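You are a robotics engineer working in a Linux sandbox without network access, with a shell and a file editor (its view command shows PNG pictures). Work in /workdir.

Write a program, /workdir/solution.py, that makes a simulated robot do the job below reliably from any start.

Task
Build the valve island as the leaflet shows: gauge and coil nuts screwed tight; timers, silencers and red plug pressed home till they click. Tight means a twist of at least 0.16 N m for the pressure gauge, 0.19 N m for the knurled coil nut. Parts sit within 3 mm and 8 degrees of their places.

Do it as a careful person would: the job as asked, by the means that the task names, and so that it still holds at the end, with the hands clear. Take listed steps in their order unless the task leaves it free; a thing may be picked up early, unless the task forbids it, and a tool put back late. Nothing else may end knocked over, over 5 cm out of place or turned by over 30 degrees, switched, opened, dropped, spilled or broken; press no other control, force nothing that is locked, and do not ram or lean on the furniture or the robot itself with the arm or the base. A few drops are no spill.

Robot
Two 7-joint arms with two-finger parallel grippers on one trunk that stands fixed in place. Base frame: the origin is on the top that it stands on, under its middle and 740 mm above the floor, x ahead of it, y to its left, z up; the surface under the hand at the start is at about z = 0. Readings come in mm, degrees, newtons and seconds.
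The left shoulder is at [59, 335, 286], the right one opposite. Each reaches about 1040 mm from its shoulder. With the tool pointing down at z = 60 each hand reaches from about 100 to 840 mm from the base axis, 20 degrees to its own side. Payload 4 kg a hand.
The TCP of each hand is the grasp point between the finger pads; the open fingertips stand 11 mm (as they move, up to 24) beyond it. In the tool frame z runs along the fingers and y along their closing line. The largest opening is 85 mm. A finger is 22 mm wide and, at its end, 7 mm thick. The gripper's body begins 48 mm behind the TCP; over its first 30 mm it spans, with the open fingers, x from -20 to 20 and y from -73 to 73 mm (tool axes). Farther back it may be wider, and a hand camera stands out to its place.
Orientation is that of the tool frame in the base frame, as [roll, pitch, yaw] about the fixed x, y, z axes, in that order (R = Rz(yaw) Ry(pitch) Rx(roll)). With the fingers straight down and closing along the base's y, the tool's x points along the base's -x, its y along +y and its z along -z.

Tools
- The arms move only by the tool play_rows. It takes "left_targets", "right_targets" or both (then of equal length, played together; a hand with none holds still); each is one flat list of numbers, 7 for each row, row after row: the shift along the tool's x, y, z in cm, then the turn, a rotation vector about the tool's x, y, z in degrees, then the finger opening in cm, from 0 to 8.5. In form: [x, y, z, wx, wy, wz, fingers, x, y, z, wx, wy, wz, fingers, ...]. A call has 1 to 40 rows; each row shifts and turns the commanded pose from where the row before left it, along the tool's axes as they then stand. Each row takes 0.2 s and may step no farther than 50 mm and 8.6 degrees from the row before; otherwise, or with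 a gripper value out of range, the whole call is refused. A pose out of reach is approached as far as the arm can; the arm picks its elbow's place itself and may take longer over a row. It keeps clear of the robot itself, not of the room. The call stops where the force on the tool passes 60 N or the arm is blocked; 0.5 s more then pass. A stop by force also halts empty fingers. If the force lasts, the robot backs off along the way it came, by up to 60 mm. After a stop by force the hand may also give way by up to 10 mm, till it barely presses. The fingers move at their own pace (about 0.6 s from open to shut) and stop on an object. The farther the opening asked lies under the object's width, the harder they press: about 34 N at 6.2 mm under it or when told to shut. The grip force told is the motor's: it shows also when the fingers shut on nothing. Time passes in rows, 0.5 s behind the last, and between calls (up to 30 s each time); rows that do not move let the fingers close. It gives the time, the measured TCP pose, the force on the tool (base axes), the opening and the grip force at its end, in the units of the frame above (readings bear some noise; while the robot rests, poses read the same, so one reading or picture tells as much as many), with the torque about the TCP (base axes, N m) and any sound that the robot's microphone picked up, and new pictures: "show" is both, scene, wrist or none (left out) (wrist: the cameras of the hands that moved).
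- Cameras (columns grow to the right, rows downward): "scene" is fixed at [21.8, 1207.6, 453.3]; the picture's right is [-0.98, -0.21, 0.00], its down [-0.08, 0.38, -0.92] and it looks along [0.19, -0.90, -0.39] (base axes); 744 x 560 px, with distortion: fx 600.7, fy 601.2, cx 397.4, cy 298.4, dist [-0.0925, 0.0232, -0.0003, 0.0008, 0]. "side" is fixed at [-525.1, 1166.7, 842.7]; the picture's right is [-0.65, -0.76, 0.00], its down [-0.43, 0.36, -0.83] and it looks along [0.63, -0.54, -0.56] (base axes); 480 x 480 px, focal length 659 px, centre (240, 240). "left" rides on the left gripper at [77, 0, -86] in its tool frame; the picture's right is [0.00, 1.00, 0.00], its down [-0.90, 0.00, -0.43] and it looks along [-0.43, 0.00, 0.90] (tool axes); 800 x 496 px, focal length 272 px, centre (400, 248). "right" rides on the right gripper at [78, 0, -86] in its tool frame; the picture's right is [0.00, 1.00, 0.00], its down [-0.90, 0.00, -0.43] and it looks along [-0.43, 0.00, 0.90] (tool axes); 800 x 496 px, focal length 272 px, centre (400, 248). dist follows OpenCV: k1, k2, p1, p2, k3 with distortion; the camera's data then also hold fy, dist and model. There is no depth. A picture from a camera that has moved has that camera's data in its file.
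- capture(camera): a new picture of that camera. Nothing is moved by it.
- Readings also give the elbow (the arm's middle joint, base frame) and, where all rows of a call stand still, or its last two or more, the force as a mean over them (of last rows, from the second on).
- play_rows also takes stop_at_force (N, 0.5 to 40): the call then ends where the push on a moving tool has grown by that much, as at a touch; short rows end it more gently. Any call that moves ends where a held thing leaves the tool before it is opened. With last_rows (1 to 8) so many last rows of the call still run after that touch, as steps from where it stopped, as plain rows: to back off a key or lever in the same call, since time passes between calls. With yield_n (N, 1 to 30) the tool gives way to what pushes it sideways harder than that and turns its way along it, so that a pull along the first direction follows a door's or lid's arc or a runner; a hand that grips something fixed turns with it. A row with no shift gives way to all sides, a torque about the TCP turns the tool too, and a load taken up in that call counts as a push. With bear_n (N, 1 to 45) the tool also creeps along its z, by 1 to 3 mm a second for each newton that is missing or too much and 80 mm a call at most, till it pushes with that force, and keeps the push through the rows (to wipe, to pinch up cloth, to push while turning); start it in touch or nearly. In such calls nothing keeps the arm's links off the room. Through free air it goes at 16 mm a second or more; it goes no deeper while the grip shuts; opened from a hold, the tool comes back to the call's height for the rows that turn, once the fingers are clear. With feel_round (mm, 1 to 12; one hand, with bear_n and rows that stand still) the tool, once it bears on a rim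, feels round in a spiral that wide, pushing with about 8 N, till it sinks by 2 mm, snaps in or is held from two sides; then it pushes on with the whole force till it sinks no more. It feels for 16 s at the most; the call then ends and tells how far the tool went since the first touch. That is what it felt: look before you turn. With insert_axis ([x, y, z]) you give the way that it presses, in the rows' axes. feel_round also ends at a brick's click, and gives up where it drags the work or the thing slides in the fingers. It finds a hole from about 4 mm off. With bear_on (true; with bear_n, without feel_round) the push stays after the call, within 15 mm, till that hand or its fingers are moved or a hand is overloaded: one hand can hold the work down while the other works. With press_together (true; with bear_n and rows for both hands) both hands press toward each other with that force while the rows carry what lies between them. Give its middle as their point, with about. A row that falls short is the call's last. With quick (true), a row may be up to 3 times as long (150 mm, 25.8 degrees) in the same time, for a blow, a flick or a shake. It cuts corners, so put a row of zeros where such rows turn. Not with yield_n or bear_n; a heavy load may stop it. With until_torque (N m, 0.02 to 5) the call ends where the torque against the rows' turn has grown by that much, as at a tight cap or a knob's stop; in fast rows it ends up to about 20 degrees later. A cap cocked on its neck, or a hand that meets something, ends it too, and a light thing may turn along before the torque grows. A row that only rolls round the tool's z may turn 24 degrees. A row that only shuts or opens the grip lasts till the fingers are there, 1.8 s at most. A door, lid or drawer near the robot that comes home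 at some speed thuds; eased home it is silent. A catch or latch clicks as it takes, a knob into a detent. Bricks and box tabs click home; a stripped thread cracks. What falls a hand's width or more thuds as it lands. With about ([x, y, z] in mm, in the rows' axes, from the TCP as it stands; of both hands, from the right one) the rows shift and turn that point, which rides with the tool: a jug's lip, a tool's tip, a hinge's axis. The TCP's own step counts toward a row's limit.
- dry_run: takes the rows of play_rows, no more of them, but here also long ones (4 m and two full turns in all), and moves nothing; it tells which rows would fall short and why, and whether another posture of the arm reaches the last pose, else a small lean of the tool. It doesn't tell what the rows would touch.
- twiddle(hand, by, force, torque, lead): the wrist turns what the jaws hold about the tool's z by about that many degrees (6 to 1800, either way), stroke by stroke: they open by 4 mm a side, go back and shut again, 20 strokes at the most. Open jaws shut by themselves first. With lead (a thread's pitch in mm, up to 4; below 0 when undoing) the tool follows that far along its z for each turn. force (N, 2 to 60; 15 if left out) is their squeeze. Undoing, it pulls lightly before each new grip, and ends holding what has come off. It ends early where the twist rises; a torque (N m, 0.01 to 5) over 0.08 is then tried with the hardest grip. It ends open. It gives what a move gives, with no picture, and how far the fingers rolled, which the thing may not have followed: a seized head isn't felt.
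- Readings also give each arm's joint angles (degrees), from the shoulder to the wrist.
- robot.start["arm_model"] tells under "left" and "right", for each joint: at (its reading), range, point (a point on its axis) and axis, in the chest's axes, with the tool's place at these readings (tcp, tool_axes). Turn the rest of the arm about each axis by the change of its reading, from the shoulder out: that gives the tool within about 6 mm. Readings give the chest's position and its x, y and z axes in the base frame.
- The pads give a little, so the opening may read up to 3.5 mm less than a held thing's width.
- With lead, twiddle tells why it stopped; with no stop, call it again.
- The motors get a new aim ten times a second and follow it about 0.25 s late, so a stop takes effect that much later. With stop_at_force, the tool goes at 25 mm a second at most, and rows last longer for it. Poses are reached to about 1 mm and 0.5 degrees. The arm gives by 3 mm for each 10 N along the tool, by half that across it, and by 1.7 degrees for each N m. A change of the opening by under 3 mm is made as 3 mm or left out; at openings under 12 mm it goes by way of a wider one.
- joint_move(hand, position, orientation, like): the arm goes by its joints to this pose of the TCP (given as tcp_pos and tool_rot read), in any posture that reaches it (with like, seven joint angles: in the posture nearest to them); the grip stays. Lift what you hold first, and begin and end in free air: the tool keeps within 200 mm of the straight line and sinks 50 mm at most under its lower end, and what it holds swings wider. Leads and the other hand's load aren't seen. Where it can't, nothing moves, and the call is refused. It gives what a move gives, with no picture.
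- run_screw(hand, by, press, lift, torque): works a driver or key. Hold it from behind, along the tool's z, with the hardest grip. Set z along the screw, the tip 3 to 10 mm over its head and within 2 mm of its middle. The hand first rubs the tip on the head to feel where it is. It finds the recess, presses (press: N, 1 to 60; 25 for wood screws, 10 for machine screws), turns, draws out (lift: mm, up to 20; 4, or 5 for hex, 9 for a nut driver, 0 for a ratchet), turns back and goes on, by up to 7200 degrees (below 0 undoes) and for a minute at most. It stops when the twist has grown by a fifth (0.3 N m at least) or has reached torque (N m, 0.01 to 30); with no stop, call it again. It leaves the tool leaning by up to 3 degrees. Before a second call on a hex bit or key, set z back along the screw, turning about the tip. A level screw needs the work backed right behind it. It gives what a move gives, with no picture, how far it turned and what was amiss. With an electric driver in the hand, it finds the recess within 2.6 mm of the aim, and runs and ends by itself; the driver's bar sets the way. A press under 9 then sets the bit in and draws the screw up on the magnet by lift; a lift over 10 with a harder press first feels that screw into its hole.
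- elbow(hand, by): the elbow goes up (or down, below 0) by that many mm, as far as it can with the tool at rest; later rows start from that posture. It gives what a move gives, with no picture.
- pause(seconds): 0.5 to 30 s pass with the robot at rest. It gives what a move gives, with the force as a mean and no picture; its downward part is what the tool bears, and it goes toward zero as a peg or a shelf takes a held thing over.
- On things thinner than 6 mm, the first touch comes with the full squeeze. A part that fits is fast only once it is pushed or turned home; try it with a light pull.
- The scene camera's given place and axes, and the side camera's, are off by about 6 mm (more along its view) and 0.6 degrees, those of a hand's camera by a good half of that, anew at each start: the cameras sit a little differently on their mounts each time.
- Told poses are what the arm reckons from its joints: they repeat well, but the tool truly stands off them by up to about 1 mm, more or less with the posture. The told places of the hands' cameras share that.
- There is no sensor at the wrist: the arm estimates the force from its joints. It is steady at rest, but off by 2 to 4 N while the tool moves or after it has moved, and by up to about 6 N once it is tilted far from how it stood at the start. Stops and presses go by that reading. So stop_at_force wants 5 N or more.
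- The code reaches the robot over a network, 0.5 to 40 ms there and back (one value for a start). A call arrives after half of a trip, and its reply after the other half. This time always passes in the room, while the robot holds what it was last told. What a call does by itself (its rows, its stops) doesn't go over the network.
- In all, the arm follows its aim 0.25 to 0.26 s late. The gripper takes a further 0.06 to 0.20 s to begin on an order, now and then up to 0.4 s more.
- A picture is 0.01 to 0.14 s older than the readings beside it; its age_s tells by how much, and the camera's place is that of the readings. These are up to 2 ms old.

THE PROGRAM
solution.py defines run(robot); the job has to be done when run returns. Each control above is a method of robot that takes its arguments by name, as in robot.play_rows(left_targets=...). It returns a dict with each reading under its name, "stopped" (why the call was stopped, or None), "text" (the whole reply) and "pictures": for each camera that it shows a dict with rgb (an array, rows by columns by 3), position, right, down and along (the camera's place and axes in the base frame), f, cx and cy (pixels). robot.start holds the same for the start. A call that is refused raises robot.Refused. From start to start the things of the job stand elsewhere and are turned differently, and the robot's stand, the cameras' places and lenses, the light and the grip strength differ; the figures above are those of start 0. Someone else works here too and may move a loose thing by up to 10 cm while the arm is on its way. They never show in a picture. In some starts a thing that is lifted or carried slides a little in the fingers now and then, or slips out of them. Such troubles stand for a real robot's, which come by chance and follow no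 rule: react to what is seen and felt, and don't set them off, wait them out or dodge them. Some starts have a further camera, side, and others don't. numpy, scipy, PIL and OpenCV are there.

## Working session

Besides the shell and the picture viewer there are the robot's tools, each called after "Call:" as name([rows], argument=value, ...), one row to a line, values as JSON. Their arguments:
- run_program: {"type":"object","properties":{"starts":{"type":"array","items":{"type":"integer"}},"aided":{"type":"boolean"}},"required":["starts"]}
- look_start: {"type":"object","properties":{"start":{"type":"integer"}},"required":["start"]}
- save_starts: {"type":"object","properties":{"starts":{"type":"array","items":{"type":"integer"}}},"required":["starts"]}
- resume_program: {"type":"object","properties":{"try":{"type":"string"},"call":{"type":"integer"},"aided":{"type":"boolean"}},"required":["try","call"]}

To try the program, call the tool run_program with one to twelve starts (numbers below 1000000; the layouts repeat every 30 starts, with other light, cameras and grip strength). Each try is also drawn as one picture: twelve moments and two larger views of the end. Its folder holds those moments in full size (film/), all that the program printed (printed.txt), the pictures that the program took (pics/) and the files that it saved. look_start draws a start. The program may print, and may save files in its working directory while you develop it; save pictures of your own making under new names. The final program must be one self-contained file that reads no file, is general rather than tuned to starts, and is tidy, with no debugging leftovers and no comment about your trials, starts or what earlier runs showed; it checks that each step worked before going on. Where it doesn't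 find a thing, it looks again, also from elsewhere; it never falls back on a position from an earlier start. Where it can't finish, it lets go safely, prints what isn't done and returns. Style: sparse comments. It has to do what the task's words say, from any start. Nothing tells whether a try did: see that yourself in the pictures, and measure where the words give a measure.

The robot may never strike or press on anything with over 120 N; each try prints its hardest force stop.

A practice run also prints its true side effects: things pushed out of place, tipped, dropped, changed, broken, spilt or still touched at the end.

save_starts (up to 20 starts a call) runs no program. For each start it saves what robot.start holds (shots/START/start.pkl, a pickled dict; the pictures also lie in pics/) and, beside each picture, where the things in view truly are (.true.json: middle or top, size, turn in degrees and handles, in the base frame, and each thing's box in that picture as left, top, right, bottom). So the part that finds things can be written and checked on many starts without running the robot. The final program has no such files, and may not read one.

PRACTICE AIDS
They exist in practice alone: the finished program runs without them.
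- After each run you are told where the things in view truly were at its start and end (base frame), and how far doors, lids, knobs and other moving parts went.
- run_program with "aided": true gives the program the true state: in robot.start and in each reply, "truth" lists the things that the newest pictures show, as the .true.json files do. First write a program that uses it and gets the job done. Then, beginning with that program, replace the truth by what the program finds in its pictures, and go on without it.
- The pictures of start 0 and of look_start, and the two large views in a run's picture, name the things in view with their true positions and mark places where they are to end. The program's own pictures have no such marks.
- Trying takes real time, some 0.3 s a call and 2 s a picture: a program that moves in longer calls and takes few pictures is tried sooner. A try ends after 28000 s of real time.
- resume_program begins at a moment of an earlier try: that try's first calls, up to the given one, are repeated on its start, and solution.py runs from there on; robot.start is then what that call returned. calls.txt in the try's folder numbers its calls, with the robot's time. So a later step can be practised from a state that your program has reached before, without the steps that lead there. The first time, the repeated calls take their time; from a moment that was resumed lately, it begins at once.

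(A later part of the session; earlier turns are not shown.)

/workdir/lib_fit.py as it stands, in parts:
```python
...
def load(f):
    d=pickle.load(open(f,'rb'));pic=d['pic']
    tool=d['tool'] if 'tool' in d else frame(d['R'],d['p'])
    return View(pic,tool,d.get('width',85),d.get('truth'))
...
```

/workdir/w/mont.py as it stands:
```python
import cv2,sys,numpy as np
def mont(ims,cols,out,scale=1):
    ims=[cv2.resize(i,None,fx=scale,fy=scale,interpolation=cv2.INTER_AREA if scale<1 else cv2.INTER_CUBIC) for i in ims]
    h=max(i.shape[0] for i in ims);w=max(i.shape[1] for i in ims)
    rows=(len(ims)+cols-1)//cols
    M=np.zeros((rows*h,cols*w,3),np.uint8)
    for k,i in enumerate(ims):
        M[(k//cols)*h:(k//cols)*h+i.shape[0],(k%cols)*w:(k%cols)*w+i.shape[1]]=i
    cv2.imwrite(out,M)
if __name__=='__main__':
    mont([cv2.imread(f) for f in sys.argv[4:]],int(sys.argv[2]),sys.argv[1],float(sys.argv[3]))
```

```bash
cd /workdir && ls -la . src w runs && cat src/10_geom.py src/20_body.py
```

```text
.:
total 80
drwxr-xr-x  8 agent agent 4096 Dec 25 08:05 .
drwxr-xr-x 22 root  root  4096 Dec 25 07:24 ..
-rw-r--r--  1 agent agent  783 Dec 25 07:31 exp1.py
-rw-r--r--  1 agent agent 1317 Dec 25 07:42 exp2.py
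-rw-r--r--  1 agent agent 1254 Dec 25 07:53 exp3.py
-rw-r--r--  1 agent agent  483 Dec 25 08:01 exp4.py
-rw-r--r--  1 agent agent  563 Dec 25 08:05 exp5.py
-rw-r--r--  1 agent agent 2176 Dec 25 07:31 lib0.py
-rw-r--r--  1 agent agent 3427 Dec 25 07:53 lib1.py
-rw-r--r--  1 agent agent 1367 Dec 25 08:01 lib2.py
-rw-r--r--  1 agent agent 3886 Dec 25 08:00 lib_fit.py
drwxr-xr-x  2 agent agent 4096 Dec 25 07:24 pics
drwxr-xr-x 13 agent agent 4096 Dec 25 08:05 runs
drwxr-xr-x 32 agent agent 4096 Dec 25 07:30 shots
-rw-r--r--  1 agent agent 7136 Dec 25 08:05 solution.py
drwxr-xr-x  2 agent agent 4096 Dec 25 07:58 src
drwxr-xr-x  3 agent agent 4096 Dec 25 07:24 start0
drwxr-xr-x  2 agent agent 4096 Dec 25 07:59 w

runs:
total 52
drwxr-xr-x 13 agent agent 4096 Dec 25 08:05 .
drwxr-xr-x  8 agent agent 4096 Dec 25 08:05 ..
drwxr-xr-x  4 agent agent 4096 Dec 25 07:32 003_start0
drwxr-xr-x  4 agent agent 4096 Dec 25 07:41 004_start0
drwxr-xr-x  4 agent agent 4096 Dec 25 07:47 005_start0
drwxr-xr-x  4 agent agent 4096 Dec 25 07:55 006_start1
drwxr-xr-x  4 agent agent 4096 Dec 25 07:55 006_start12
drwxr-xr-x  4 agent agent 4096 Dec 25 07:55 006_start2
drwxr-xr-x  4 agent agent 4096 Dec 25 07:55 006_start21
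drwxr-xr-x  4 agent agent 4096 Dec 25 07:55 006_start27
drwxr-xr-x  4 agent agent 4096 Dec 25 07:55 006_start28
drwxr-xr-x  4 agent agent 4096 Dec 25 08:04 007_start2
drwxr-xr-x  3 agent agent 4096 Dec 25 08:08 008_start2

src:
total 24
drwxr-xr-x 2 agent agent 4096 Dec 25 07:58 .
drwxr-xr-x 8 agent agent 4096 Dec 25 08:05 ..
-rw-r--r-- 1 agent agent 1779 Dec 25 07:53 10_geom.py
-rw-r--r-- 1 agent agent 8282 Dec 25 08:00 20_body.py

w:
total 2592
drwxr-xr-x 2 agent agent    4096 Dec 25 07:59 .
drwxr-xr-x 8 agent agent    4096 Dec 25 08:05 ..
-rw-r--r-- 1 agent agent 1416825 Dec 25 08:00 a.png
-rw-r--r-- 1 agent agent 1201397 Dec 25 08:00 b.png
-rw-r--r-- 1 agent agent     857 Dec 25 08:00 dev.py
-rw-r--r-- 1 agent agent    1398 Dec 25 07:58 fitman.py
-rw-r--r-- 1 agent agent    3461 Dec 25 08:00 fitparts.py
-rw-r--r-- 1 agent agent     578 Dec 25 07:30 mont.py
-rw-r--r-- 1 agent agent     932 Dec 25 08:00 mounts.pkl
-rw-r--r-- 1 agent agent     443 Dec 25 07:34 tri.py
import numpy as np
import cv2
from scipy import ndimage
from scipy.spatial.transform import Rotation

X, Y, Z = np.eye(3)
DOWN = np.diag([-1.0, 1.0, -1.0])


def rot(axis, degrees):
    return Rotation.from_rotvec(np.multiply.outer(degrees, axis), degrees=True).as_matrix()


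def rotvec(R):
    return Rotation.from_matrix(R).as_rotvec(degrees=True)


def unit(v):
    return v / np.maximum(np.linalg.norm(v, axis=-1, keepdims=True), 1e-9)


def frame(R=None, p=(0, 0, 0)):
    R = np.eye(3) if R is None else np.asarray(R, float)
    p = np.asarray(p, float)
    T = np.zeros(np.broadcast_shapes(R.shape[:-2], p.shape[:-1]) + (4, 4))
    T[..., :3, :3], T[..., :3, 3], T[..., 3, 3] = R, p, 1
    return T


def inv(T):
    Rt = np.swapaxes(T[..., :3, :3], -1, -2)
    return frame(Rt, -np.einsum("...ij,...j->...i", Rt, T[..., :3, 3]))


def apply(T, points):
    return np.asarray(points, float) @ T[:3, :3].T + T[:3, 3]


def shifted(T, d):
    return frame(T[..., :3, :3], T[..., :3, 3] + d)


def turned(T, axis, degrees, about):
    R = rot(axis, degrees)
    return frame(R, about - R @ about) @ T


def between(a, b):
    """The shortest rotation that takes direction a to direction b."""
    return Rotation.align_vectors([b], [a])[0].as_matrix()


def angle(a, b):
    return np.degrees(np.arccos(np.clip(np.sum(unit(a) * unit(b), -1), -1, 1)))


def wrap(degrees):
    return (degrees + 180) % 360 - 180


def line(A, B, step=45.0, turn=8.0):
    """Poses from A (left out) to B along a straight line."""
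    w = rotvec(A[:3, :3].T @ B[:3, :3])
    d = B[:3, 3] - A[:3, 3]
    n = int(max(1, np.ceil(np.linalg.norm(d) / step), np.ceil(np.linalg.norm(w) / turn)))
    s = np.arange(1, n + 1) / n
    return list(frame(A[:3, :3] @ rot(w, s), A[:3, 3] + np.outer(s, d)))


# ---------------------------------------------------------------- shapes

SIDES = np.column_stack([np.cos(np.arange(24) * np.pi / 12), np.sin(np.arange(24) * np.pi / 12)])
FACES = np.vstack([np.column_stack([SIDES, np.zeros(24)]), Z, -Z])
CONTRAST = {"black": (-1, -1, -1), "white": (1, 1, 1), "metal": (0, 0, 0), "yellow": (1, 1, -2),
            "bronze": (1, 0, -1), "red": (2, -1, -1), "blue": (-1, 0, 1)}


def block(x0, x1, y0, y1, z0, z1, colour=None, corner=0.0):
    return ((x0 + x1) / 2, (y0 + y1) / 2, abs(x1 - x0) / 2, abs(y1 - y0) / 2, corner, z0, z1), colour


def rod(radius, z0, z1, colour=None, x=0.0, y=0.0):
    return (x, y, radius, radius, radius, z0, z1), colour


def outline(solid, spacing, corners=True):
    """Points, outward normals and lengths round a solid's cross-section."""
    x, y, a, b, r = solid[:5]
    points, normals, lengths = [], [], []
    for k, (sx, sy) in enumerate([(1, 1), (-1, 1), (-1, -1), (1, -1)]):
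        centre = np.array([x + sx * (a - r), y + sy * (b - r)])
        if r > 0 and (corners or r > 0.9 * min(a, b)):
            n = max(2, int(r * 1.57 / spacing + 0.437))
            t = (k + (np.arange(n) + 0.5) / n) * np.pi / 2
            normals.append(np.column_stack([np.cos(t), np.sin(t)]))
            points.append(centre + r * normals[-1])
            lengths.append(np.full(n, r * np.pi / 2 / n))
        length = 2 * ((b if k % 2 else a) - r)
        if length > 0.1:
            n = max(1, int(length / spacing + 0.437))
            out, way = SIDES[(6 * k + 6) % 24], SIDES[(6 * k + 12) % 24]
            points.append(centre + r * out + np.outer((np.arange(n) + 0.5) / n * length, way))
            normals.append(np.tile(out, (n, 1)))
            lengths.append(np.full(n, length / n))
    return np.vstack(points), np.vstack(normals), np.concatenate(lengths)


def lifted(points, z):
    return np.column_stack([points, np.broadcast_to(z, len(points))])


class Body:
    """Upright prisms with rounded corners; one of no thickness is a mark on a face."""

    def __init__(self, *pieces):
        self.pieces = pieces
        self.solids = np.array([p[0] for p in pieces], float)
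        self.colours = [p[1] for p in pieces]
        self.thick = np.minimum(self.solids[:, 6] - self.solids[:, 5], self.solids[:, 2:4].min(1)) > 0.5
        s = self.bulk = self.solids[self.thick]
        sides = s[:, :2] @ SIDES.T + (s[:, 2:4] - s[:, 4:5]) @ abs(SIDES.T) + s[:, 4:5]
        self.planes = np.column_stack([sides, s[:, 6], -s[:, 5]])
        low = np.column_stack([s[:, :2] - s[:, 2:4], s[:, 5]]).min(0)
        high = np.column_stack([s[:, :2] + s[:, 2:4], s[:, 6]]).max(0)
        self.middle, self.radius = (low + high) / 2, np.linalg.norm(high - low) / 2
        self.cache = {}

    def distances(self, points):
        s, p = self.bulk, np.asarray(points)[..., None, :]
        qx, qy = abs(p[..., 0] - s[:, 0]) - s[:, 2] + s[:, 4], abs(p[..., 1] - s[:, 1]) - s[:, 3] + s[:, 4]
        side = np.hypot(np.maximum(qx, 0), np.maximum(qy, 0)) + np.minimum(np.maximum(qx, qy), 0) - s[:, 4]
        end = np.maximum(s[:, 5] - p[..., 2], p[..., 2] - s[:, 6])
        return np.hypot(np.maximum(side, 0), np.maximum(end, 0)) + np.minimum(np.maximum(side, end), 0)

    def distance(self, points):
        return self.distances(points).min(-1)

    def hides(self, points, eye, grow=-0.4):
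        way = eye - points
        t = np.clip(np.sum((self.middle - points) * way, -1) / np.sum(way * way, -1), 0, 1)
        near = np.linalg.norm(points + t[:, None] * way - self.middle, axis=1) < self.radius + 2 * abs(grow)
        rate = (way[near] @ FACES.T)[:, None] + 1e-9
        t = (self.planes + grow - (points[near] @ FACES.T)[:, None]) / rate
        hidden = np.zeros(len(points), bool)
        hidden[near] = (np.where(rate < 0, t, 0).max(-1) < np.where(rate > 0, t, 1).min(-1)).any(-1)
        return hidden

    def edges(self, eye, spacing):
        """Rims and outlines as seen from eye: points, tangents, ways inward and colour contrasts."""
        if ("rims", spacing) not in self.cache:
            rims = []
            for solid, colour, thick in zip(self.solids, self.colours, self.thick):
                p, n, _ = outline(solid, spacing, corners=False)
                for z, up in ((solid[5], -1), (solid[6], 1)) if colour and thick else ((solid[6], 0),) if colour else ():
                    rims.append(np.hstack([lifted(p, z), lifted(n[:, ::-1] * [-1, 1], 0), -lifted(n, up),
                                           np.tile(CONTRAST[colour], (len(p), 1))]))
            self.cache["rims", spacing] = np.vstack(rims)
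        rims = self.cache["rims", spacing].copy()
        facing = (rims[:, :3] - eye) * rims[:, 6:9]
        rims[(facing[:, 0] + facing[:, 1] > 0) & (facing[:, 2] > 0), 9:] = 0
        found = [rims]
        for (x, y, a, b, r, z0, z1), colour in zip(self.solids, self.colours):
            n = int((z1 - z0) / spacing + 0.137)
            for side in (-1, 1) if n and colour else ():
                p = np.array([x, y])
                for _ in range(3):
                    out = side * unit((eye[:2] - p)[::-1] * [-1, 1])
                    p = [x, y] + np.sign(out) * [a - r, b - r] + r * out
                rows = np.tile([*p, 0, *Z, *-out, 0, *CONTRAST[colour]], (n, 1))
                rows[:, 2] = z0 + (np.arange(n) + 0.5) / n * (z1 - z0)
                found.append(rows)
        return np.split(np.vstack(found), 4, axis=1)

    def skin(self, spacing):
        """Points on the surface with their normals, areas and colours."""
        if ("skin", spacing) not in self.cache:
            rows, colours = [], []
            for i in np.flatnonzero(self.thick):
                x, y, a, b, r, z0, z1 = solid = self.solids[i]
                p, n, length = outline(solid, spacing)
                nx, ny, nz = (max(2, round(v / spacing)) for v in (2 * a, 2 * b, z1 - z0))
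                own = [np.column_stack([lifted(p, z0 + (k + 0.5) / nz * (z1 - z0)), lifted(n, 0), length * (z1 - z0) / nz])
                       for k in range(nz)]
                grid = ((np.mgrid[:nx, :ny].reshape(2, -1).T + 0.5) / [nx, ny] * 2 - 1) * [a, b]
                grid = grid[np.linalg.norm(np.maximum(abs(grid) - [a - r, b - r], 0), axis=1) <= r] + [x, y]
                area = (4 * a * b - 0.858 * r * r) / len(grid)
                own += [np.hstack([lifted(grid, z), np.tile([0, 0, s, area], (len(grid), 1))]) for z, s in ((z0, -1), (z1, 1))]
                rows.append(np.vstack(own))
                colours += [self.colours[i]] * len(rows[-1])
            rows, colours = np.vstack(rows), np.array(colours, object)
            for i in np.flatnonzero(~self.thick):
                x, y, a, b, r, z0, z1 = self.solids[i]
                q = np.maximum(abs(rows[:, :2] - [x, y]) - [a - r, b - r], 0)
                colours[(np.linalg.norm(q, axis=1) <= r + 0.01) & (rows[:, 2] > z0 - 0.01) & (rows[:, 2] < z1 + 0.01)] = self.colours[i]
            bare = self.distance(rows[:, :3] + 0.2 * rows[:, 3:6]) > 0
            self.cache["skin", spacing] = rows[bare, :3], rows[bare, 3:6], rows[bare, 6], colours[bare]
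        return self.cache["skin", spacing]

    def cloud(self, spacing):
        """Surface points, rims included."""
        if ("cloud", spacing) not in self.cache:
            rims = [lifted(outline(s, spacing)[0], z) for s in self.bulk for z in s[5:]]
            self.cache["cloud", spacing] = np.vstack([self.skin(spacing)[0], *rims])
        return self.cache["cloud", spacing]


def fingertip(opening):
    """How far the fingertips stand beyond the TCP."""
    return np.sqrt(57.5 ** 2 - (opening / 2 - 5.7) ** 2) - 33.0


def gripper(opening):
    h, t = opening / 2, fingertip(opening)
    pieces = []
    for s in (-1, 1):
        pieces += [block(-11, 11, s * h, s * (h + 7), t - 37.5, t, "black"),
                   block(-8, 8, s * (h + 6), s * (h + 13), t - 40, t - 7),
                   block(-14, 14, s * (h + 1), s * (h + 20), t - 52, t - 33),
                   block(-14, 14, s * (h + 10), s * (h + 33), t - 64, t - 45),
                   block(-19.5, 19.5, s * min(h, 8), s * (h + 14), t - 75, t - 40)]
    wide = max(h + 33, 64)
    return Body(*pieces, block(-20, 20, -wide, wide, -95, t - 60), rod(40, -150, -62))
```

```bash
cd /workdir && cat lib_fit.py lib1.py lib2.py w/dev.py
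```

```text
import pickle
def load(f):
    d=pickle.load(open(f,'rb'));pic=d['pic']
    tool=d['tool'] if 'tool' in d else frame(d['R'],d['p'])
    return View(pic,tool,d.get('width',85),d.get('truth'))
class View:
    def __init__(s,pic,tool,width,truth=None):
        s.rgb=pic['rgb'];s.tool=tool;s.width=width;s.truth=truth;s.f=pic['f'];s.c=np.array([pic['cx'],pic['cy']])-0.5
        U,_,V=np.linalg.svd(np.column_stack([pic['right'],pic['down'],pic['along']]))
        s.told=frame(U@V,pic['position']);s.mount=inv(tool)@s.told;s.cam=s.told
        s.tone=cv2.GaussianBlur(s.rgb.astype(np.float32),(0,0),0.7)
    def project(s,P,cam=None):
        cam=s.cam if cam is None else cam
        q=(P-cam[:3,3])@cam[:3,:3]
        return s.c+s.f*q[...,:2]/np.maximum(q[...,2:],1)
    def match(s,uv,n,reach,C):
        k=np.arange(-reach-1.5,reach+1.51,0.5);t=n[:,::-1]*[-1,1]
        g=(uv[:,None,None]+k[None,:,None,None]*n[:,None,None]+np.array([-1,0,1.])[None,None,:,None]*t[:,None,None]).astype(np.float32)
        prof=cv2.remap(s.tone,g.reshape(len(uv),-1,2),None,cv2.INTER_CUBIC).reshape(len(uv),len(k),3,3).mean(2)
        g=prof[:,2:]-prof[:,:-2];d=np.linalg.norm(g,axis=-1)/1.73;k=k[2:-2]
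        a,b,c=d[:,:-2],d[:,1:-1],d[:,2:]
        peak=(b>=a)&(b>c)&(b>3)&((g[:,1:-1]*C[:,None]).sum(-1)>=0)
        sc=np.where(peak,np.sqrt(b)*np.exp(-0.5*(k/(0.7*reach))**2),0);i=sc.argmax(1);j=np.arange(len(uv))
        a,b,c=a[j,i],b[j,i],c[j,i]
        return k[i]+0.25*(a-c)/np.minimum(a-2*b+c,-1e-6),np.where(sc[j,i]>0,b/(b+8),0)
def twist(v): return frame(rot(v[3:6],1.0),v[:3])
def solve(x,sig,setup,views,reaches,spacing=2.0,tol=0.4,fingers=True):
    """setup(x)-> list of (view index, body, T, cam)"""
    x=np.array(x,float);x0=x.copy();sig=np.array(sig,float)
    for reach in reaches:
        S=setup(x);M=[]
        for i,body,T,cam in S:
            v=views[i];eye=apply(inv(T),cam[:3,3]);P,D,I,C=body.edges(eye,spacing);W=apply(T,P)
            ok=~body.hides(P,eye)
            for i2,b2,T2,_ in S:
                if i2==i and b2 is not body: ok&=~b2.hides(apply(inv(T2),W),apply(inv(T2),cam[:3,3]))
            if fingers: ok&=~gripper(v.width).hides(apply(inv(v.tool),W),apply(inv(v.tool),cam[:3,3]),2.5)
            uv=v.project(W,cam);t=v.project(W+0.1*D@T[:3,:3].T,cam)-uv
            ok&=(uv>5).all(1)&(uv<[794,490]).all(1)
            n=unit(t)[:,::-1]*[-1,1];n=(n*np.where(((v.project(W+0.1*I@T[:3,:3].T,cam)-uv)*n).sum(1)<0,-1,1)[:,None])[ok];uv=uv[ok]
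            off,w=v.match(uv,n,reach,C[ok]) if ok.any() else (np.zeros(0),np.zeros(0))
            M.append((ok,n,uv+off[:,None]*n,w,eye))
        def res(x):
            return np.concatenate([((views[i].project(apply(T,body.edges(eye,spacing)[0][ok]),cam)-q)*n).sum(1) for (i,body,T,cam),(ok,n,q,w,eye) in zip(setup(x),M)])
        r=res(x);J=np.column_stack([(res(x+1e-4*e)-r)/1e-4 for e in np.eye(len(x))]);w0=np.concatenate([m[3] for m in M]);dx=np.zeros(len(x))
        for it in range(6):
            e=r+J@dx;w=w0/(1+(e/max(tol,reach/4))**2)**2/0.25
            H=J.T@(J*w[:,None])+np.diag(1/sig**2)
            dx=np.linalg.solve(H,-J.T@(w*r)-(x-x0)/sig**2)
        x=x+dx
    e=r+J@dx
    return x,np.sqrt(np.diag(np.linalg.inv(H))),np.median(abs(e[w0>0])),M
def draw(v,items,scale=3,crop=None,gamma=.8):
    im=cv2.resize((255*(v.rgb[...,::-1]/255.)**gamma).astype(np.uint8),None,fx=scale,fy=scale,interpolation=cv2.INTER_CUBIC);allp=[]
    for body,T,cam in items:
        eye=apply(inv(T),cam[:3,3]);P=body.edges(eye,1.5)[0];P=P[~body.hides(P,eye)]
        uv=(v.project(apply(T,P),cam)+.5)*scale-.5;allp.append(uv)
        for p in uv:
            if abs(p).max()<1e4: cv2.circle(im,tuple(int(a) for a in np.round(p)),1 if scale>3.5 else 0,(255,0,255),-1)
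    if crop:
        c=(np.vstack(allp).min(0)+np.vstack(allp).max(0))/2
        im=cv2.getRectSubPix(im,crop,tuple(np.round(c)+.5))
    return im
import pickle
class Arm:
    def __init__(s,robot,hand):
        s.robot=robot;s.hand=hand;s.last=robot.start;s.opening=85.
        m=robot.start['arm_model'][hand];P=np.array(m['point'])
        s.shoulder=np.array([P[0,0],P[0,1],robot.start['chest position'][2]])
        s.L=(420.8,314.3,309.5);s.sign=1 if hand=='left' else -1
        s.aim=s.pose
    @property
    def pose(s): return frame(Rotation.from_euler('xyz',s.last[s.hand+'_tool_rot'],degrees=True).as_matrix(),s.last[s.hand+'_tcp_pos'])
    def ik(s,T):
        L1,L2,L3=s.L
        v=T[...,:3,3]-L3*T[...,:3,2]-s.shoulder
        d=np.linalg.norm(v,axis=-1)
        q4=np.arccos(np.clip((d*d-L1*L1-L2*L2)/(2*L1*L2),-1,1))
        q1=np.degrees(np.arctan2(v[...,1],v[...,0]))
        q2=np.degrees(np.arctan2(np.hypot(v[...,0],v[...,1]),v[...,2])-np.arctan2(L2*np.sin(q4),L1+L2*np.cos(q4)))
        q4=np.degrees(q4)
        M=np.swapaxes(rot(Z,q1)@rot(Y,q2+q4),-1,-2)@T[...,:3,:3]@rot(Z,180)
        return np.stack([q1,q2,q4,*np.degrees([np.arctan2(M[...,1,2],M[...,0,2]),np.arccos(np.clip(M[...,2,2],-1,1)),np.arctan2(M[...,2,1],-M[...,2,0])])],-1)
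    def fk(s,q):
        L1,L2,L3=s.L
        A=rot(Z,q[...,0])@rot(Y,q[...,1]);B=A@rot(Y,q[...,2]);R=B@rot(Z,q[...,3])@rot(Y,q[...,4])@rot(Z,q[...,5]+180)
        return frame(R,s.shoulder+L1*A[...,2]+L2*B[...,2]+L3*R[...,2])
    def rows(s,poses,start=None):
        out=[];A=s.aim if start is None else start
        for B in poses:
            D=inv(A)@B;A=B
            out+= [*(D[:3,3]/10),*rotvec(D[:3,:3]),s.opening/10]
        return [float(x) for x in out]
    def play(s,poses,**k):
        for i in range(0,len(poses),40):
            s.last=s.robot.play_rows(**{s.hand+'_targets':s.rows(poses[i:i+40])},**k)
            s.aim=poses[i:i+40][-1]
            if s.last['stopped'] or np.linalg.norm(s.aim[:3,3]-s.pose[:3,3])>4: s.aim=s.pose;break
        return s.last
    def go(s,T,step=45,turn=8,**k): return s.play(line(s.aim,T,step,turn),**k)
    def swing(s,T,mul=1,**k):
        qa,qb=s.ik(s.aim),s.ik(T)
        f=s.fk(qa+np.linspace(0,1,121)[:,None]*(qb-qa))
        c=np.maximum(np.linalg.norm(np.diff(f[:,:3,3],axis=0),axis=1)/45,np.linalg.norm(rotvec(np.swapaxes(f[:-1,:3,:3],1,2)@f[1:,:3,:3]),axis=1)/8).cumsum()/mul
        n=int(np.ceil(c[-1]))
        u=np.interp(np.arange(1,n+1)/n*c[-1],np.r_[0,c],np.linspace(0,1,121))
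        return s.play(list(s.fk(qa+u[:,None]*(qb-qa))),**k)
    def still(s,n=1,grip=None,**k):
        if grip is not None: s.opening=grip
        return s.play([s.aim]*n,**k)
    def show(s,tag=''):
        l=s.last;h=s.hand;E=s.pose[:3,3]-s.aim[:3,3]
        print(tag,'t',l['t'],'p',l[h+'_tcp_pos'],'err',E.round(1).tolist(),rotvec(s.pose[:3,:3]@s.aim[:3,:3].T).round(1).tolist(),'F',l[h+'_force'],'T',l[h+'_wrist_torque'],'w',l[h+'_grip_width'],'q',np.round(l[h+'_joint angles']).astype(int).tolist(),l['stopped'] or '')
    def snap(s,name):
        r=s.robot.capture(camera=s.hand);pic=r['pictures'][s.hand]
        pickle.dump({'pic':pic,'tool':s.pose,'hand':s.hand,'width':s.last[s.hand+'_grip_width'],'truth':r.get('truth')},open(name+'.pkl','wb'))
        return pic
    def view(s,target,az,tilt,dist):
        """camera looks at target from azimuth az (where the camera stands), tool leaning by tilt"""
        R=rot(Z,az+180)@rot(Y,tilt)@DOWN
        d=R@unit(np.array([-.2,0,1.]))
        return frame(R,np.array(target,float)-dist*d-R@[77,0,-86])
LOG=open('log.txt','w')
def log(*a): print(*a,file=LOG,flush=True)
class A2(Arm):
    def __init__(s,robot,hand='left'):
        s.robot=robot;s.hand=hand;s.last=robot.start;s.opening=85.
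        s.shoulder=np.array([60,330 if hand=='left' else -330,285.8]);s.L=(420.8,314.3,309.5);s.sign=1 if hand=='left' else -1
        s.aim=s.pose
    def show(s,tag=''):
        l=s.last;h=s.hand;E=s.pose[:3,3]-s.aim[:3,3]
        extra=[x for x in l['text'].split('\n') if not x.startswith(('left','right','chest','t:','truth'))]
        log(tag,'t',l['t'],'p',l[h+'_tcp_pos'],'yaw',l[h+'_tool_rot'][2],'F',l[h+'_force'],'T',l[h+'_wrist_torque'],'w',l[h+'_grip_width'],'q7',l[h+'_joint angles'][6],extra or '')
    def settle(s,T,tol=.35):
        for i in range(3):
            e=T[:3,3]-s.pose[:3,3]
            if np.linalg.norm(e[:2])<tol: break
            s.go(shifted(s.aim,e*[1,1,0]))
    def top(s,p,a7,tilt=0):
        az=np.degrees(np.arctan2(p[1]-s.shoulder[1],p[0]-s.shoulder[0]))
        return frame(rot(Z,az+180-a7)@DOWN,p)
    def up(s,z=170): s.go(shifted(s.aim,[0,0,z-s.aim[2,3]]))
    def call(s,name,**k):
        s.last=getattr(s.robot,name)(hand=s.hand,**k);s.aim=s.pose;s.show(name+str(k))
    def pick(s,T,op):
        s.opening=op;s.swing(shifted(T,[0,0,170-T[2,3]]));s.go(shifted(T,[0,0,25]));s.go(T,step=10);s.still(1,grip=0);s.show('grip');s.up()
import sys; sys.path.insert(0,'/workdir/w')
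from mont import mont
for f in ('src/10_geom.py','src/20_body.py','lib_fit.py'): exec(open('/workdir/'+f).read())
np.set_printoptions(suppress=True,precision=2,linewidth=160)
P_=[block(-62.5,62.5,-95,95,0,32,'metal',3)]
for y,R,r,h in((73,8,3.7,33.3),(30,7,2.8,33.3),(-20,9.1,5.4,33.7),(-73,8,3.7,33.3)): P_+=[rod(R,h,h,'metal' if y==-20 else 'blue',-43,y),rod(r,h,h,'black',-43,y)]
for y in(-56,0,56): P_+=[rod(6,32,68,'metal',42,y),rod(3.9,68,77.3,'metal',42,y),rod(2.5,32,38.5,'metal',10,y)]
MAN=Body(*P_)
def calib(V,c,sp=10):
    def setup(x):
        T=frame(p=[*c,0])@twist(x[6:12])
        return [(i,MAN,T,v.tool@V[0].mount@twist(x[:6])) for i,v in enumerate(V)]
    x,s,e,_=solve(np.zeros(12),[3,3,6,.4,.4,.4,sp,sp,.6,.05,.05,2],setup,V,[12,10,8,6,4,3,2,2],spacing=3)
    return V[0].mount@twist(x[:6])
```

View /workdir/start0/pics/000_scene.png

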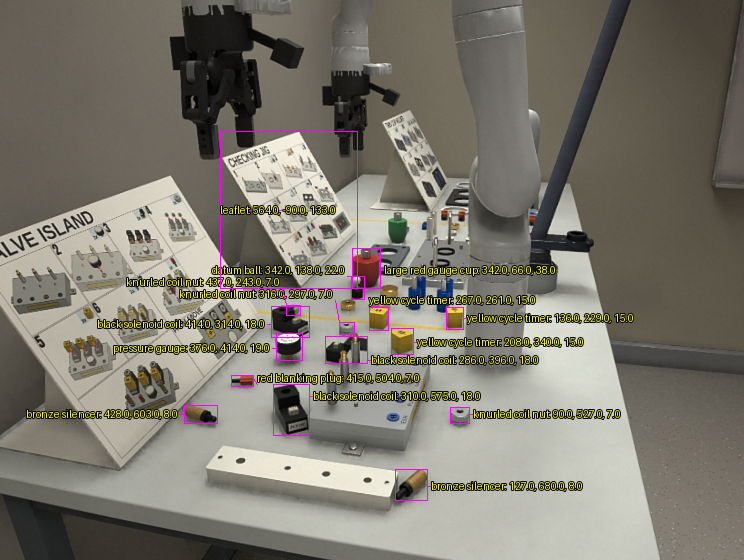

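```bash
cd /workdir && cat w/mont.py w/fitparts.py exp4.py exp5.py; ls runs/003_start0 runs/005_start0 runs/006_start2; python3 - <<'E'
import pickle,sys
sys.path.insert(0,'w')
from mont import mont
import cv2
ims=[pickle.load(open(f'runs/006_start2/v{i}.pkl','rb'))['pic']['rgb'][...,::-1] for i in range(8)]
mont(ims[:6],2,'w/a.png',0.9)
d=pickle.load(open('runs/006_start2/v0.pkl','rb'))
print(d['truth'])
E
```

```text
import cv2,sys,numpy as np
def mont(ims,cols,out,scale=1):
    ims=[cv2.resize(i,None,fx=scale,fy=scale,interpolation=cv2.INTER_AREA if scale<1 else cv2.INTER_CUBIC) for i in ims]
    h=max(i.shape[0] for i in ims);w=max(i.shape[1] for i in ims)
    rows=(len(ims)+cols-1)//cols
    M=np.zeros((rows*h,cols*w,3),np.uint8)
    for k,i in enumerate(ims):
        M[(k//cols)*h:(k//cols)*h+i.shape[0],(k%cols)*w:(k%cols)*w+i.shape[1]]=i
    cv2.imwrite(out,M)
if __name__=='__main__':
    mont([cv2.imread(f) for f in sys.argv[4:]],int(sys.argv[2]),sys.argv[1],float(sys.argv[3]))
exec(open('/workdir/w/dev.py').read())
M0=calib([load(f'/workdir/runs/003_start0/m{i}.pkl') for i in range(4)],(210,515),.01)
MS={0:M0}
for st,c in ((2,(260,565)),(21,(260,565)),(12,(210,515)),(27,(160,565))):
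    MS[st]=calib([load(f'/workdir/runs/006_start{st}/v{i}.pkl') for i in (5,6,7,3,4,2)],c)
pickle.dump(MS,open('/workdir/w/mounts.pkl','wb'))
class N:
    def __init__(s,d): s.__dict__.update(d)
def coil(d): return Body(block(-d.t,15,-15,15,0,36,'black',2),block(-47,-d.t,-15,15,0,d.h,'black',2),rod(d.r,36,36,'black',d.bx),block(d.cx-d.ca,d.cx+d.ca,-d.cb,d.cb,d.h,d.ch,'white',.5))
def timer(d): return Body(block(-d.a,d.a,-d.a,d.a,0,30,'yellow',2),rod(d.r,d.dz,d.dz,'black'),rod(d.lr,30,30,'metal',0,d.ly),rod(d.lr,30,30,'metal',0,-d.ly))
def nut(d): return Body(rod(d.R,d.h,14,'metal'),rod(7.5,0,d.h,'metal'),rod(d.r,14,14,'black'))
def gauge(d): return Body(rod(5,0,8,'bronze'),rod(7.5,8,d.h,'bronze'),rod(d.R2,d.h,d.h2,'black'),rod(d.R,d.h2,d.H,'black'),rod(d.r,d.H,d.H,'white'))
def sil(d): return Body(rod(d.r,0,d.h,'black'),rod(d.cr,d.h,d.ch,'black'),rod(d.R,d.ch,d.H,'bronze'))
def plug(d): return Body(rod(d.r,0,d.h,'black'),rod(d.R,d.h,d.H,'red'))
def views(st,files):
    V=[load('/workdir/runs/'+f+'.pkl') for f in files]
    for v in V: v.cam=v.tool@MS[st]
    return V
own=lambda n:views(0,[f'005_start0/{n}_{k}' for k in('down','near','above')]+[f'004_start0/{n}_{k}' for k in('near','above')])
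def lying(c,yaw,L,s=-1): return frame(rot(Z,yaw)@rot(Y,90),c)@frame(p=[0,0,-L/2])
jobs=[(coil,dict(t=15,h=18,r=6.5,bx=0,cx=-32,ca=4,cb=6,ch=26),own('coil'),frame(rot(Z,-24),[414,314,0])@frame(p=[16,0,0])),
(timer,dict(a=13.5,r=5.5,dz=30,lr=1.5,ly=9.5),own('timer'),frame(rot(Z,171+90),[267,261,0])),
(nut,dict(R=12.5,h=5,r=4.2),own('nut'),frame(p=[316,297,0])),
(gauge,dict(h=15,R=20,H=37,r=18,R2=19.5,h2=33),own('gauge'),frame(p=[376,414,0])),
(sil,dict(r=4,h=15,cr=7.5,ch=21,R=8,H=49),views(27,[f'006_start27/v{i}' for i in(6,5,7,2,3)]),lying([309,554,8],36,50)),
(plug,dict(r=3,h=16,R=7,H=32),views(0,[f'003_start0/leaf{i}' for i in(2,3,4)]+['003_start0/m1','003_start0/m0']),lying([415,504,7],17+180,32))]
ims=[]
for fn,D,V,T0 in jobs:
    keys=list(D)
    def setup(x):
        B=fn(N(dict(zip(keys,x[6:]))));T=frame(p=x[:3])@T0@frame(rot(x[3:6],1.))
        return [(i,B,T,v.cam) for i,v in enumerate(V)]
    x,s,e,_=solve(np.r_[np.zeros(6),list(D.values())],[2,2,.7,1,1,1]+[2]*len(D),setup,V,[5,4,3,3,2,2,1.5],spacing=1.5)
    print(fn.__name__,x[:6],round(e,2),{k:round(float(v),1) for k,v in zip(keys,x[6:])})
    ims.append(draw(V[0],[setup(x)[0][1:]],4 if len(ims)<4 else 5,(500,500)))
mont(ims,3,'/workdir/w/a.png')

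ims=[]
V=[v for st in (2,21,12,27) for v in views(st,[f'006_start{st}/v{i}' for i in(5,6,7)])]+views(0,[f'005_start0/{n}_{k}' for k in('down','near') for n in ('nut','timer','gauge')])
for grp in (V[:3],V[3:6],V[6:9],V[9:12],V[12:13],V[14:15]):
    def setup(x):
        out=[]
        for i,v in enumerate(grp):
            h=v.width/2 if len(grp)>1 else (45.2 if grp[0] is V[12] else 60.4)/2;t=fingertip(2*h)+x[3];h+=x[4]
            out.append((i,Body(*[block(-x[6],x[6],s*h,s*(h+x[5]),t-37.5,t,'black') for s in(-1,1)]),v.tool@frame(p=[x[0],x[1],0]),v.cam))
        return out
    x,s,e,_=solve([0,0,0,0,0,7,11],[1,1,1,2,1,1,.01],setup,grp,[5,4,3,2,2],spacing=1.5,fingers=False)
    print('pads',x,e)
    ims.append(draw(grp[0],[setup(x)[0][1:]],4,(1500,420),.6))
mont([ims[3],ims[4]],1,'/workdir/w/b.png')
def run(robot):
    a=A2(robot)
    a.pick(a.top([143,611,44],-60),60)
    P=a.top([217,545,44+33.7+3],-60)
    a.swing(shifted(P,[0,0,90]));a.go(P,step=20);a.settle(P);a.show('hover');a.snap('hover')
    a.go(shifted(a.aim,[0,0,-14]),step=1.5,stop_at_force=6);a.show('touch');a.snap('touch')
    a.still(2);a.show('still')
    for i in range(8):
        a.call('twiddle',by=360,lead=1.0,torque=0.2)
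        if 'tight' in a.last['text'] or a.last['stopped']: break
    a.snap('end')
def run(robot):
    a=A2(robot);a.opening=48
    def roll(d,step=24,dz=0,**k):
        n=int(np.ceil(abs(d)/step));A=a.aim
        a.play([A@frame(rot(Z,d*i/n),[0,0,dz*i/n]) for i in range(1,n+1)],**k)
        a.show('roll %s %s'%(d,k));log('    yaw err',rotvec(a.aim[:3,:3].T@a.pose[:3,:3]).round(1))
    roll(-240);a.still(1,grip=0);a.show('grip')
    roll(120,dz=.3,until_torque=.2);roll(120,dz=.3,until_torque=.2)
    for i in range(8):
        roll(6,step=6)
    a.still(1,grip=48);roll(-160);a.still(1,grip=0)
    for i in range(26):
        roll(5,step=5)
runs/003_start0:
calls.txt
film
film.png
leaf0.pkl
leaf0.png
leaf1.pkl
leaf1.png
leaf2.pkl
leaf2.png
leaf3.pkl
leaf3.png
leaf4.pkl
leaf4.png
m0.pkl
m0.png
m1.pkl
m1.png
m2.pkl
m2.png
m3.pkl
m3.png
pics
printed.txt
solution.py

runs/005_start0:
calls.txt
coil_above.pkl
coil_above.png
coil_down.pkl
coil_down.png
coil_grip.pkl
coil_grip.png
coil_held.pkl
coil_held.png
coil_near.pkl
coil_near.png
coil_under.pkl
coil_under.png
coil_under2.pkl
coil_under2.png
film
film.png
gauge_above.pkl
gauge_above.png
gauge_down.pkl
gauge_down.png
gauge_grip.pkl
gauge_grip.png
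gauge_held.pkl
gauge_held.png
gauge_near.pkl
gauge_near.png
gauge_under.pkl
gauge_under.png
gauge_under2.pkl
gauge_under2.png
nut_above.pkl
nut_above.png
nut_down.pkl
nut_down.png
nut_grip.pkl
nut_grip.png
nut_held.pkl
nut_held.png
nut_near.pkl
nut_near.png
nut_under.pkl
nut_under.png
nut_under2.pkl
nut_under2.png
pics
printed.txt
solution.py
timer_above.pkl
timer_above.png
timer_down.pkl
timer_down.png
timer_grip.pkl
timer_grip.png
timer_held.pkl
timer_held.png
timer_near.pkl
timer_near.png
timer_under.pkl
timer_under.png
timer_under2.pkl
timer_under2.png

runs/006_start2:
calls.txt
film
film.png
pics
printed.txt
solution.py
v0.pkl
v1.pkl
v2.pkl
v3.pkl
v4.pkl
v5.pkl
v6.pkl
v7.pkl
[{'name': 'black solenoid coil', 'centre': [264.0, 320.0, 18.0], 'size': [30.0, 62.0, 36.0], 'yaw': -18.0, 'tilt': 0, 'foot_top_z': [0.0, 36.0]}, {'name': 'black solenoid coil', 'centre': [424.0, 329.0, 18.0], 'size': [30.0, 62.0, 36.0], 'yaw': 3.0, 'tilt': 0, 'foot_top_z': [0.0, 36.0]}, {'name': 'black solenoid coil', 'centre': [401.0, 621.0, 18.0], 'size': [30.0, 62.0, 36.0], 'yaw': 132.0, 'tilt': 0, 'foot_top_z': [0.0, 36.0]}, {'name': 'bronze silencer', 'centre': [336.0, 785.0, 8.0], 'size': [16.0, 16.0, 50.0], 'yaw': 168.0, 'tilt': 90, 'foot_top_z': [0.0, 16.0]}, {'name': 'bronze silencer', 'centre': [412.0, 447.0, 8.0], 'size': [16.0, 16.0, 50.0], 'yaw': 33.0, 'tilt': 90, 'foot_top_z': [0.0, 16.0]}, {'name': 'red blanking plug', 'centre': [478.0, 635.0, 7.0], 'size': [14.0, 14.0, 32.0], 'yaw': 121.0, 'tilt': 90, 'foot_top_z': [0.0, 14.0]}, {'name': 'pressure gauge', 'centre': [143.0, 611.0, 19.0], 'size': [40.0, 40.0, 37.0], 'yaw': 119.0, 'tilt': 0, 'foot_top_z': [0.0, 37.0]}, {'name': 'knurled coil nut', 'centre': [392.0, 410.0, 7.0], 'size': [25.0, 25.0, 14.0], 'yaw': 102.0, 'tilt': 0,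 'foot_top_z': [0.0, 14.0]}, {'name': 'yellow cycle timer', 'centre': [187.0, 689.0, 15.0], 'size': [27.0, 27.0, 30.0], 'yaw': 18.0, 'tilt': 0, 'foot_top_z': [0.0, 30.0]}, {'name': 'knurled coil nut', 'centre': [294.0, 403.0, 7.0], 'size': [25.0, 25.0, 14.0], 'yaw': -110.0, 'tilt': 0, 'foot_top_z': [0.0, 14.0]}, {'name': 'yellow cycle timer', 'centre': [385.0, 541.0, 15.0], 'size': [27.0, 27.0, 30.0], 'yaw': 175.0, 'tilt': 0, 'foot_top_z': [0.0, 30.0]}, {'name': 'knurled coil nut', 'centre': [114.0, 504.0, 7.0], 'size': [25.0, 25.0, 14.0], 'yaw': -122.0, 'tilt': 0, 'foot_top_z': [0.0, 14.0]}, {'name': 'yellow cycle timer', 'centre': [218.0, 396.0, 15.0], 'size': [27.0, 27.0, 30.0], 'yaw': -40.0, 'tilt': 0, 'foot_top_z': [0.0, 30.0]}, {'name': 'leaflet', 'centre': [614.0, 565.0, 133.0], 'size': [420.0, 193.0, 265.0], 'yaw': -90.0, 'tilt': 0, 'foot_top_z': [0.0, 265.0]}, {'name': 'leaflet', 'centre': [453.0, -725.0, 133.0], 'size': [420.0, 193.0, 265.0], 'yaw': -90.0, 'tilt': 0, 'foot_top_z': [0.0, 265.0]}]
```

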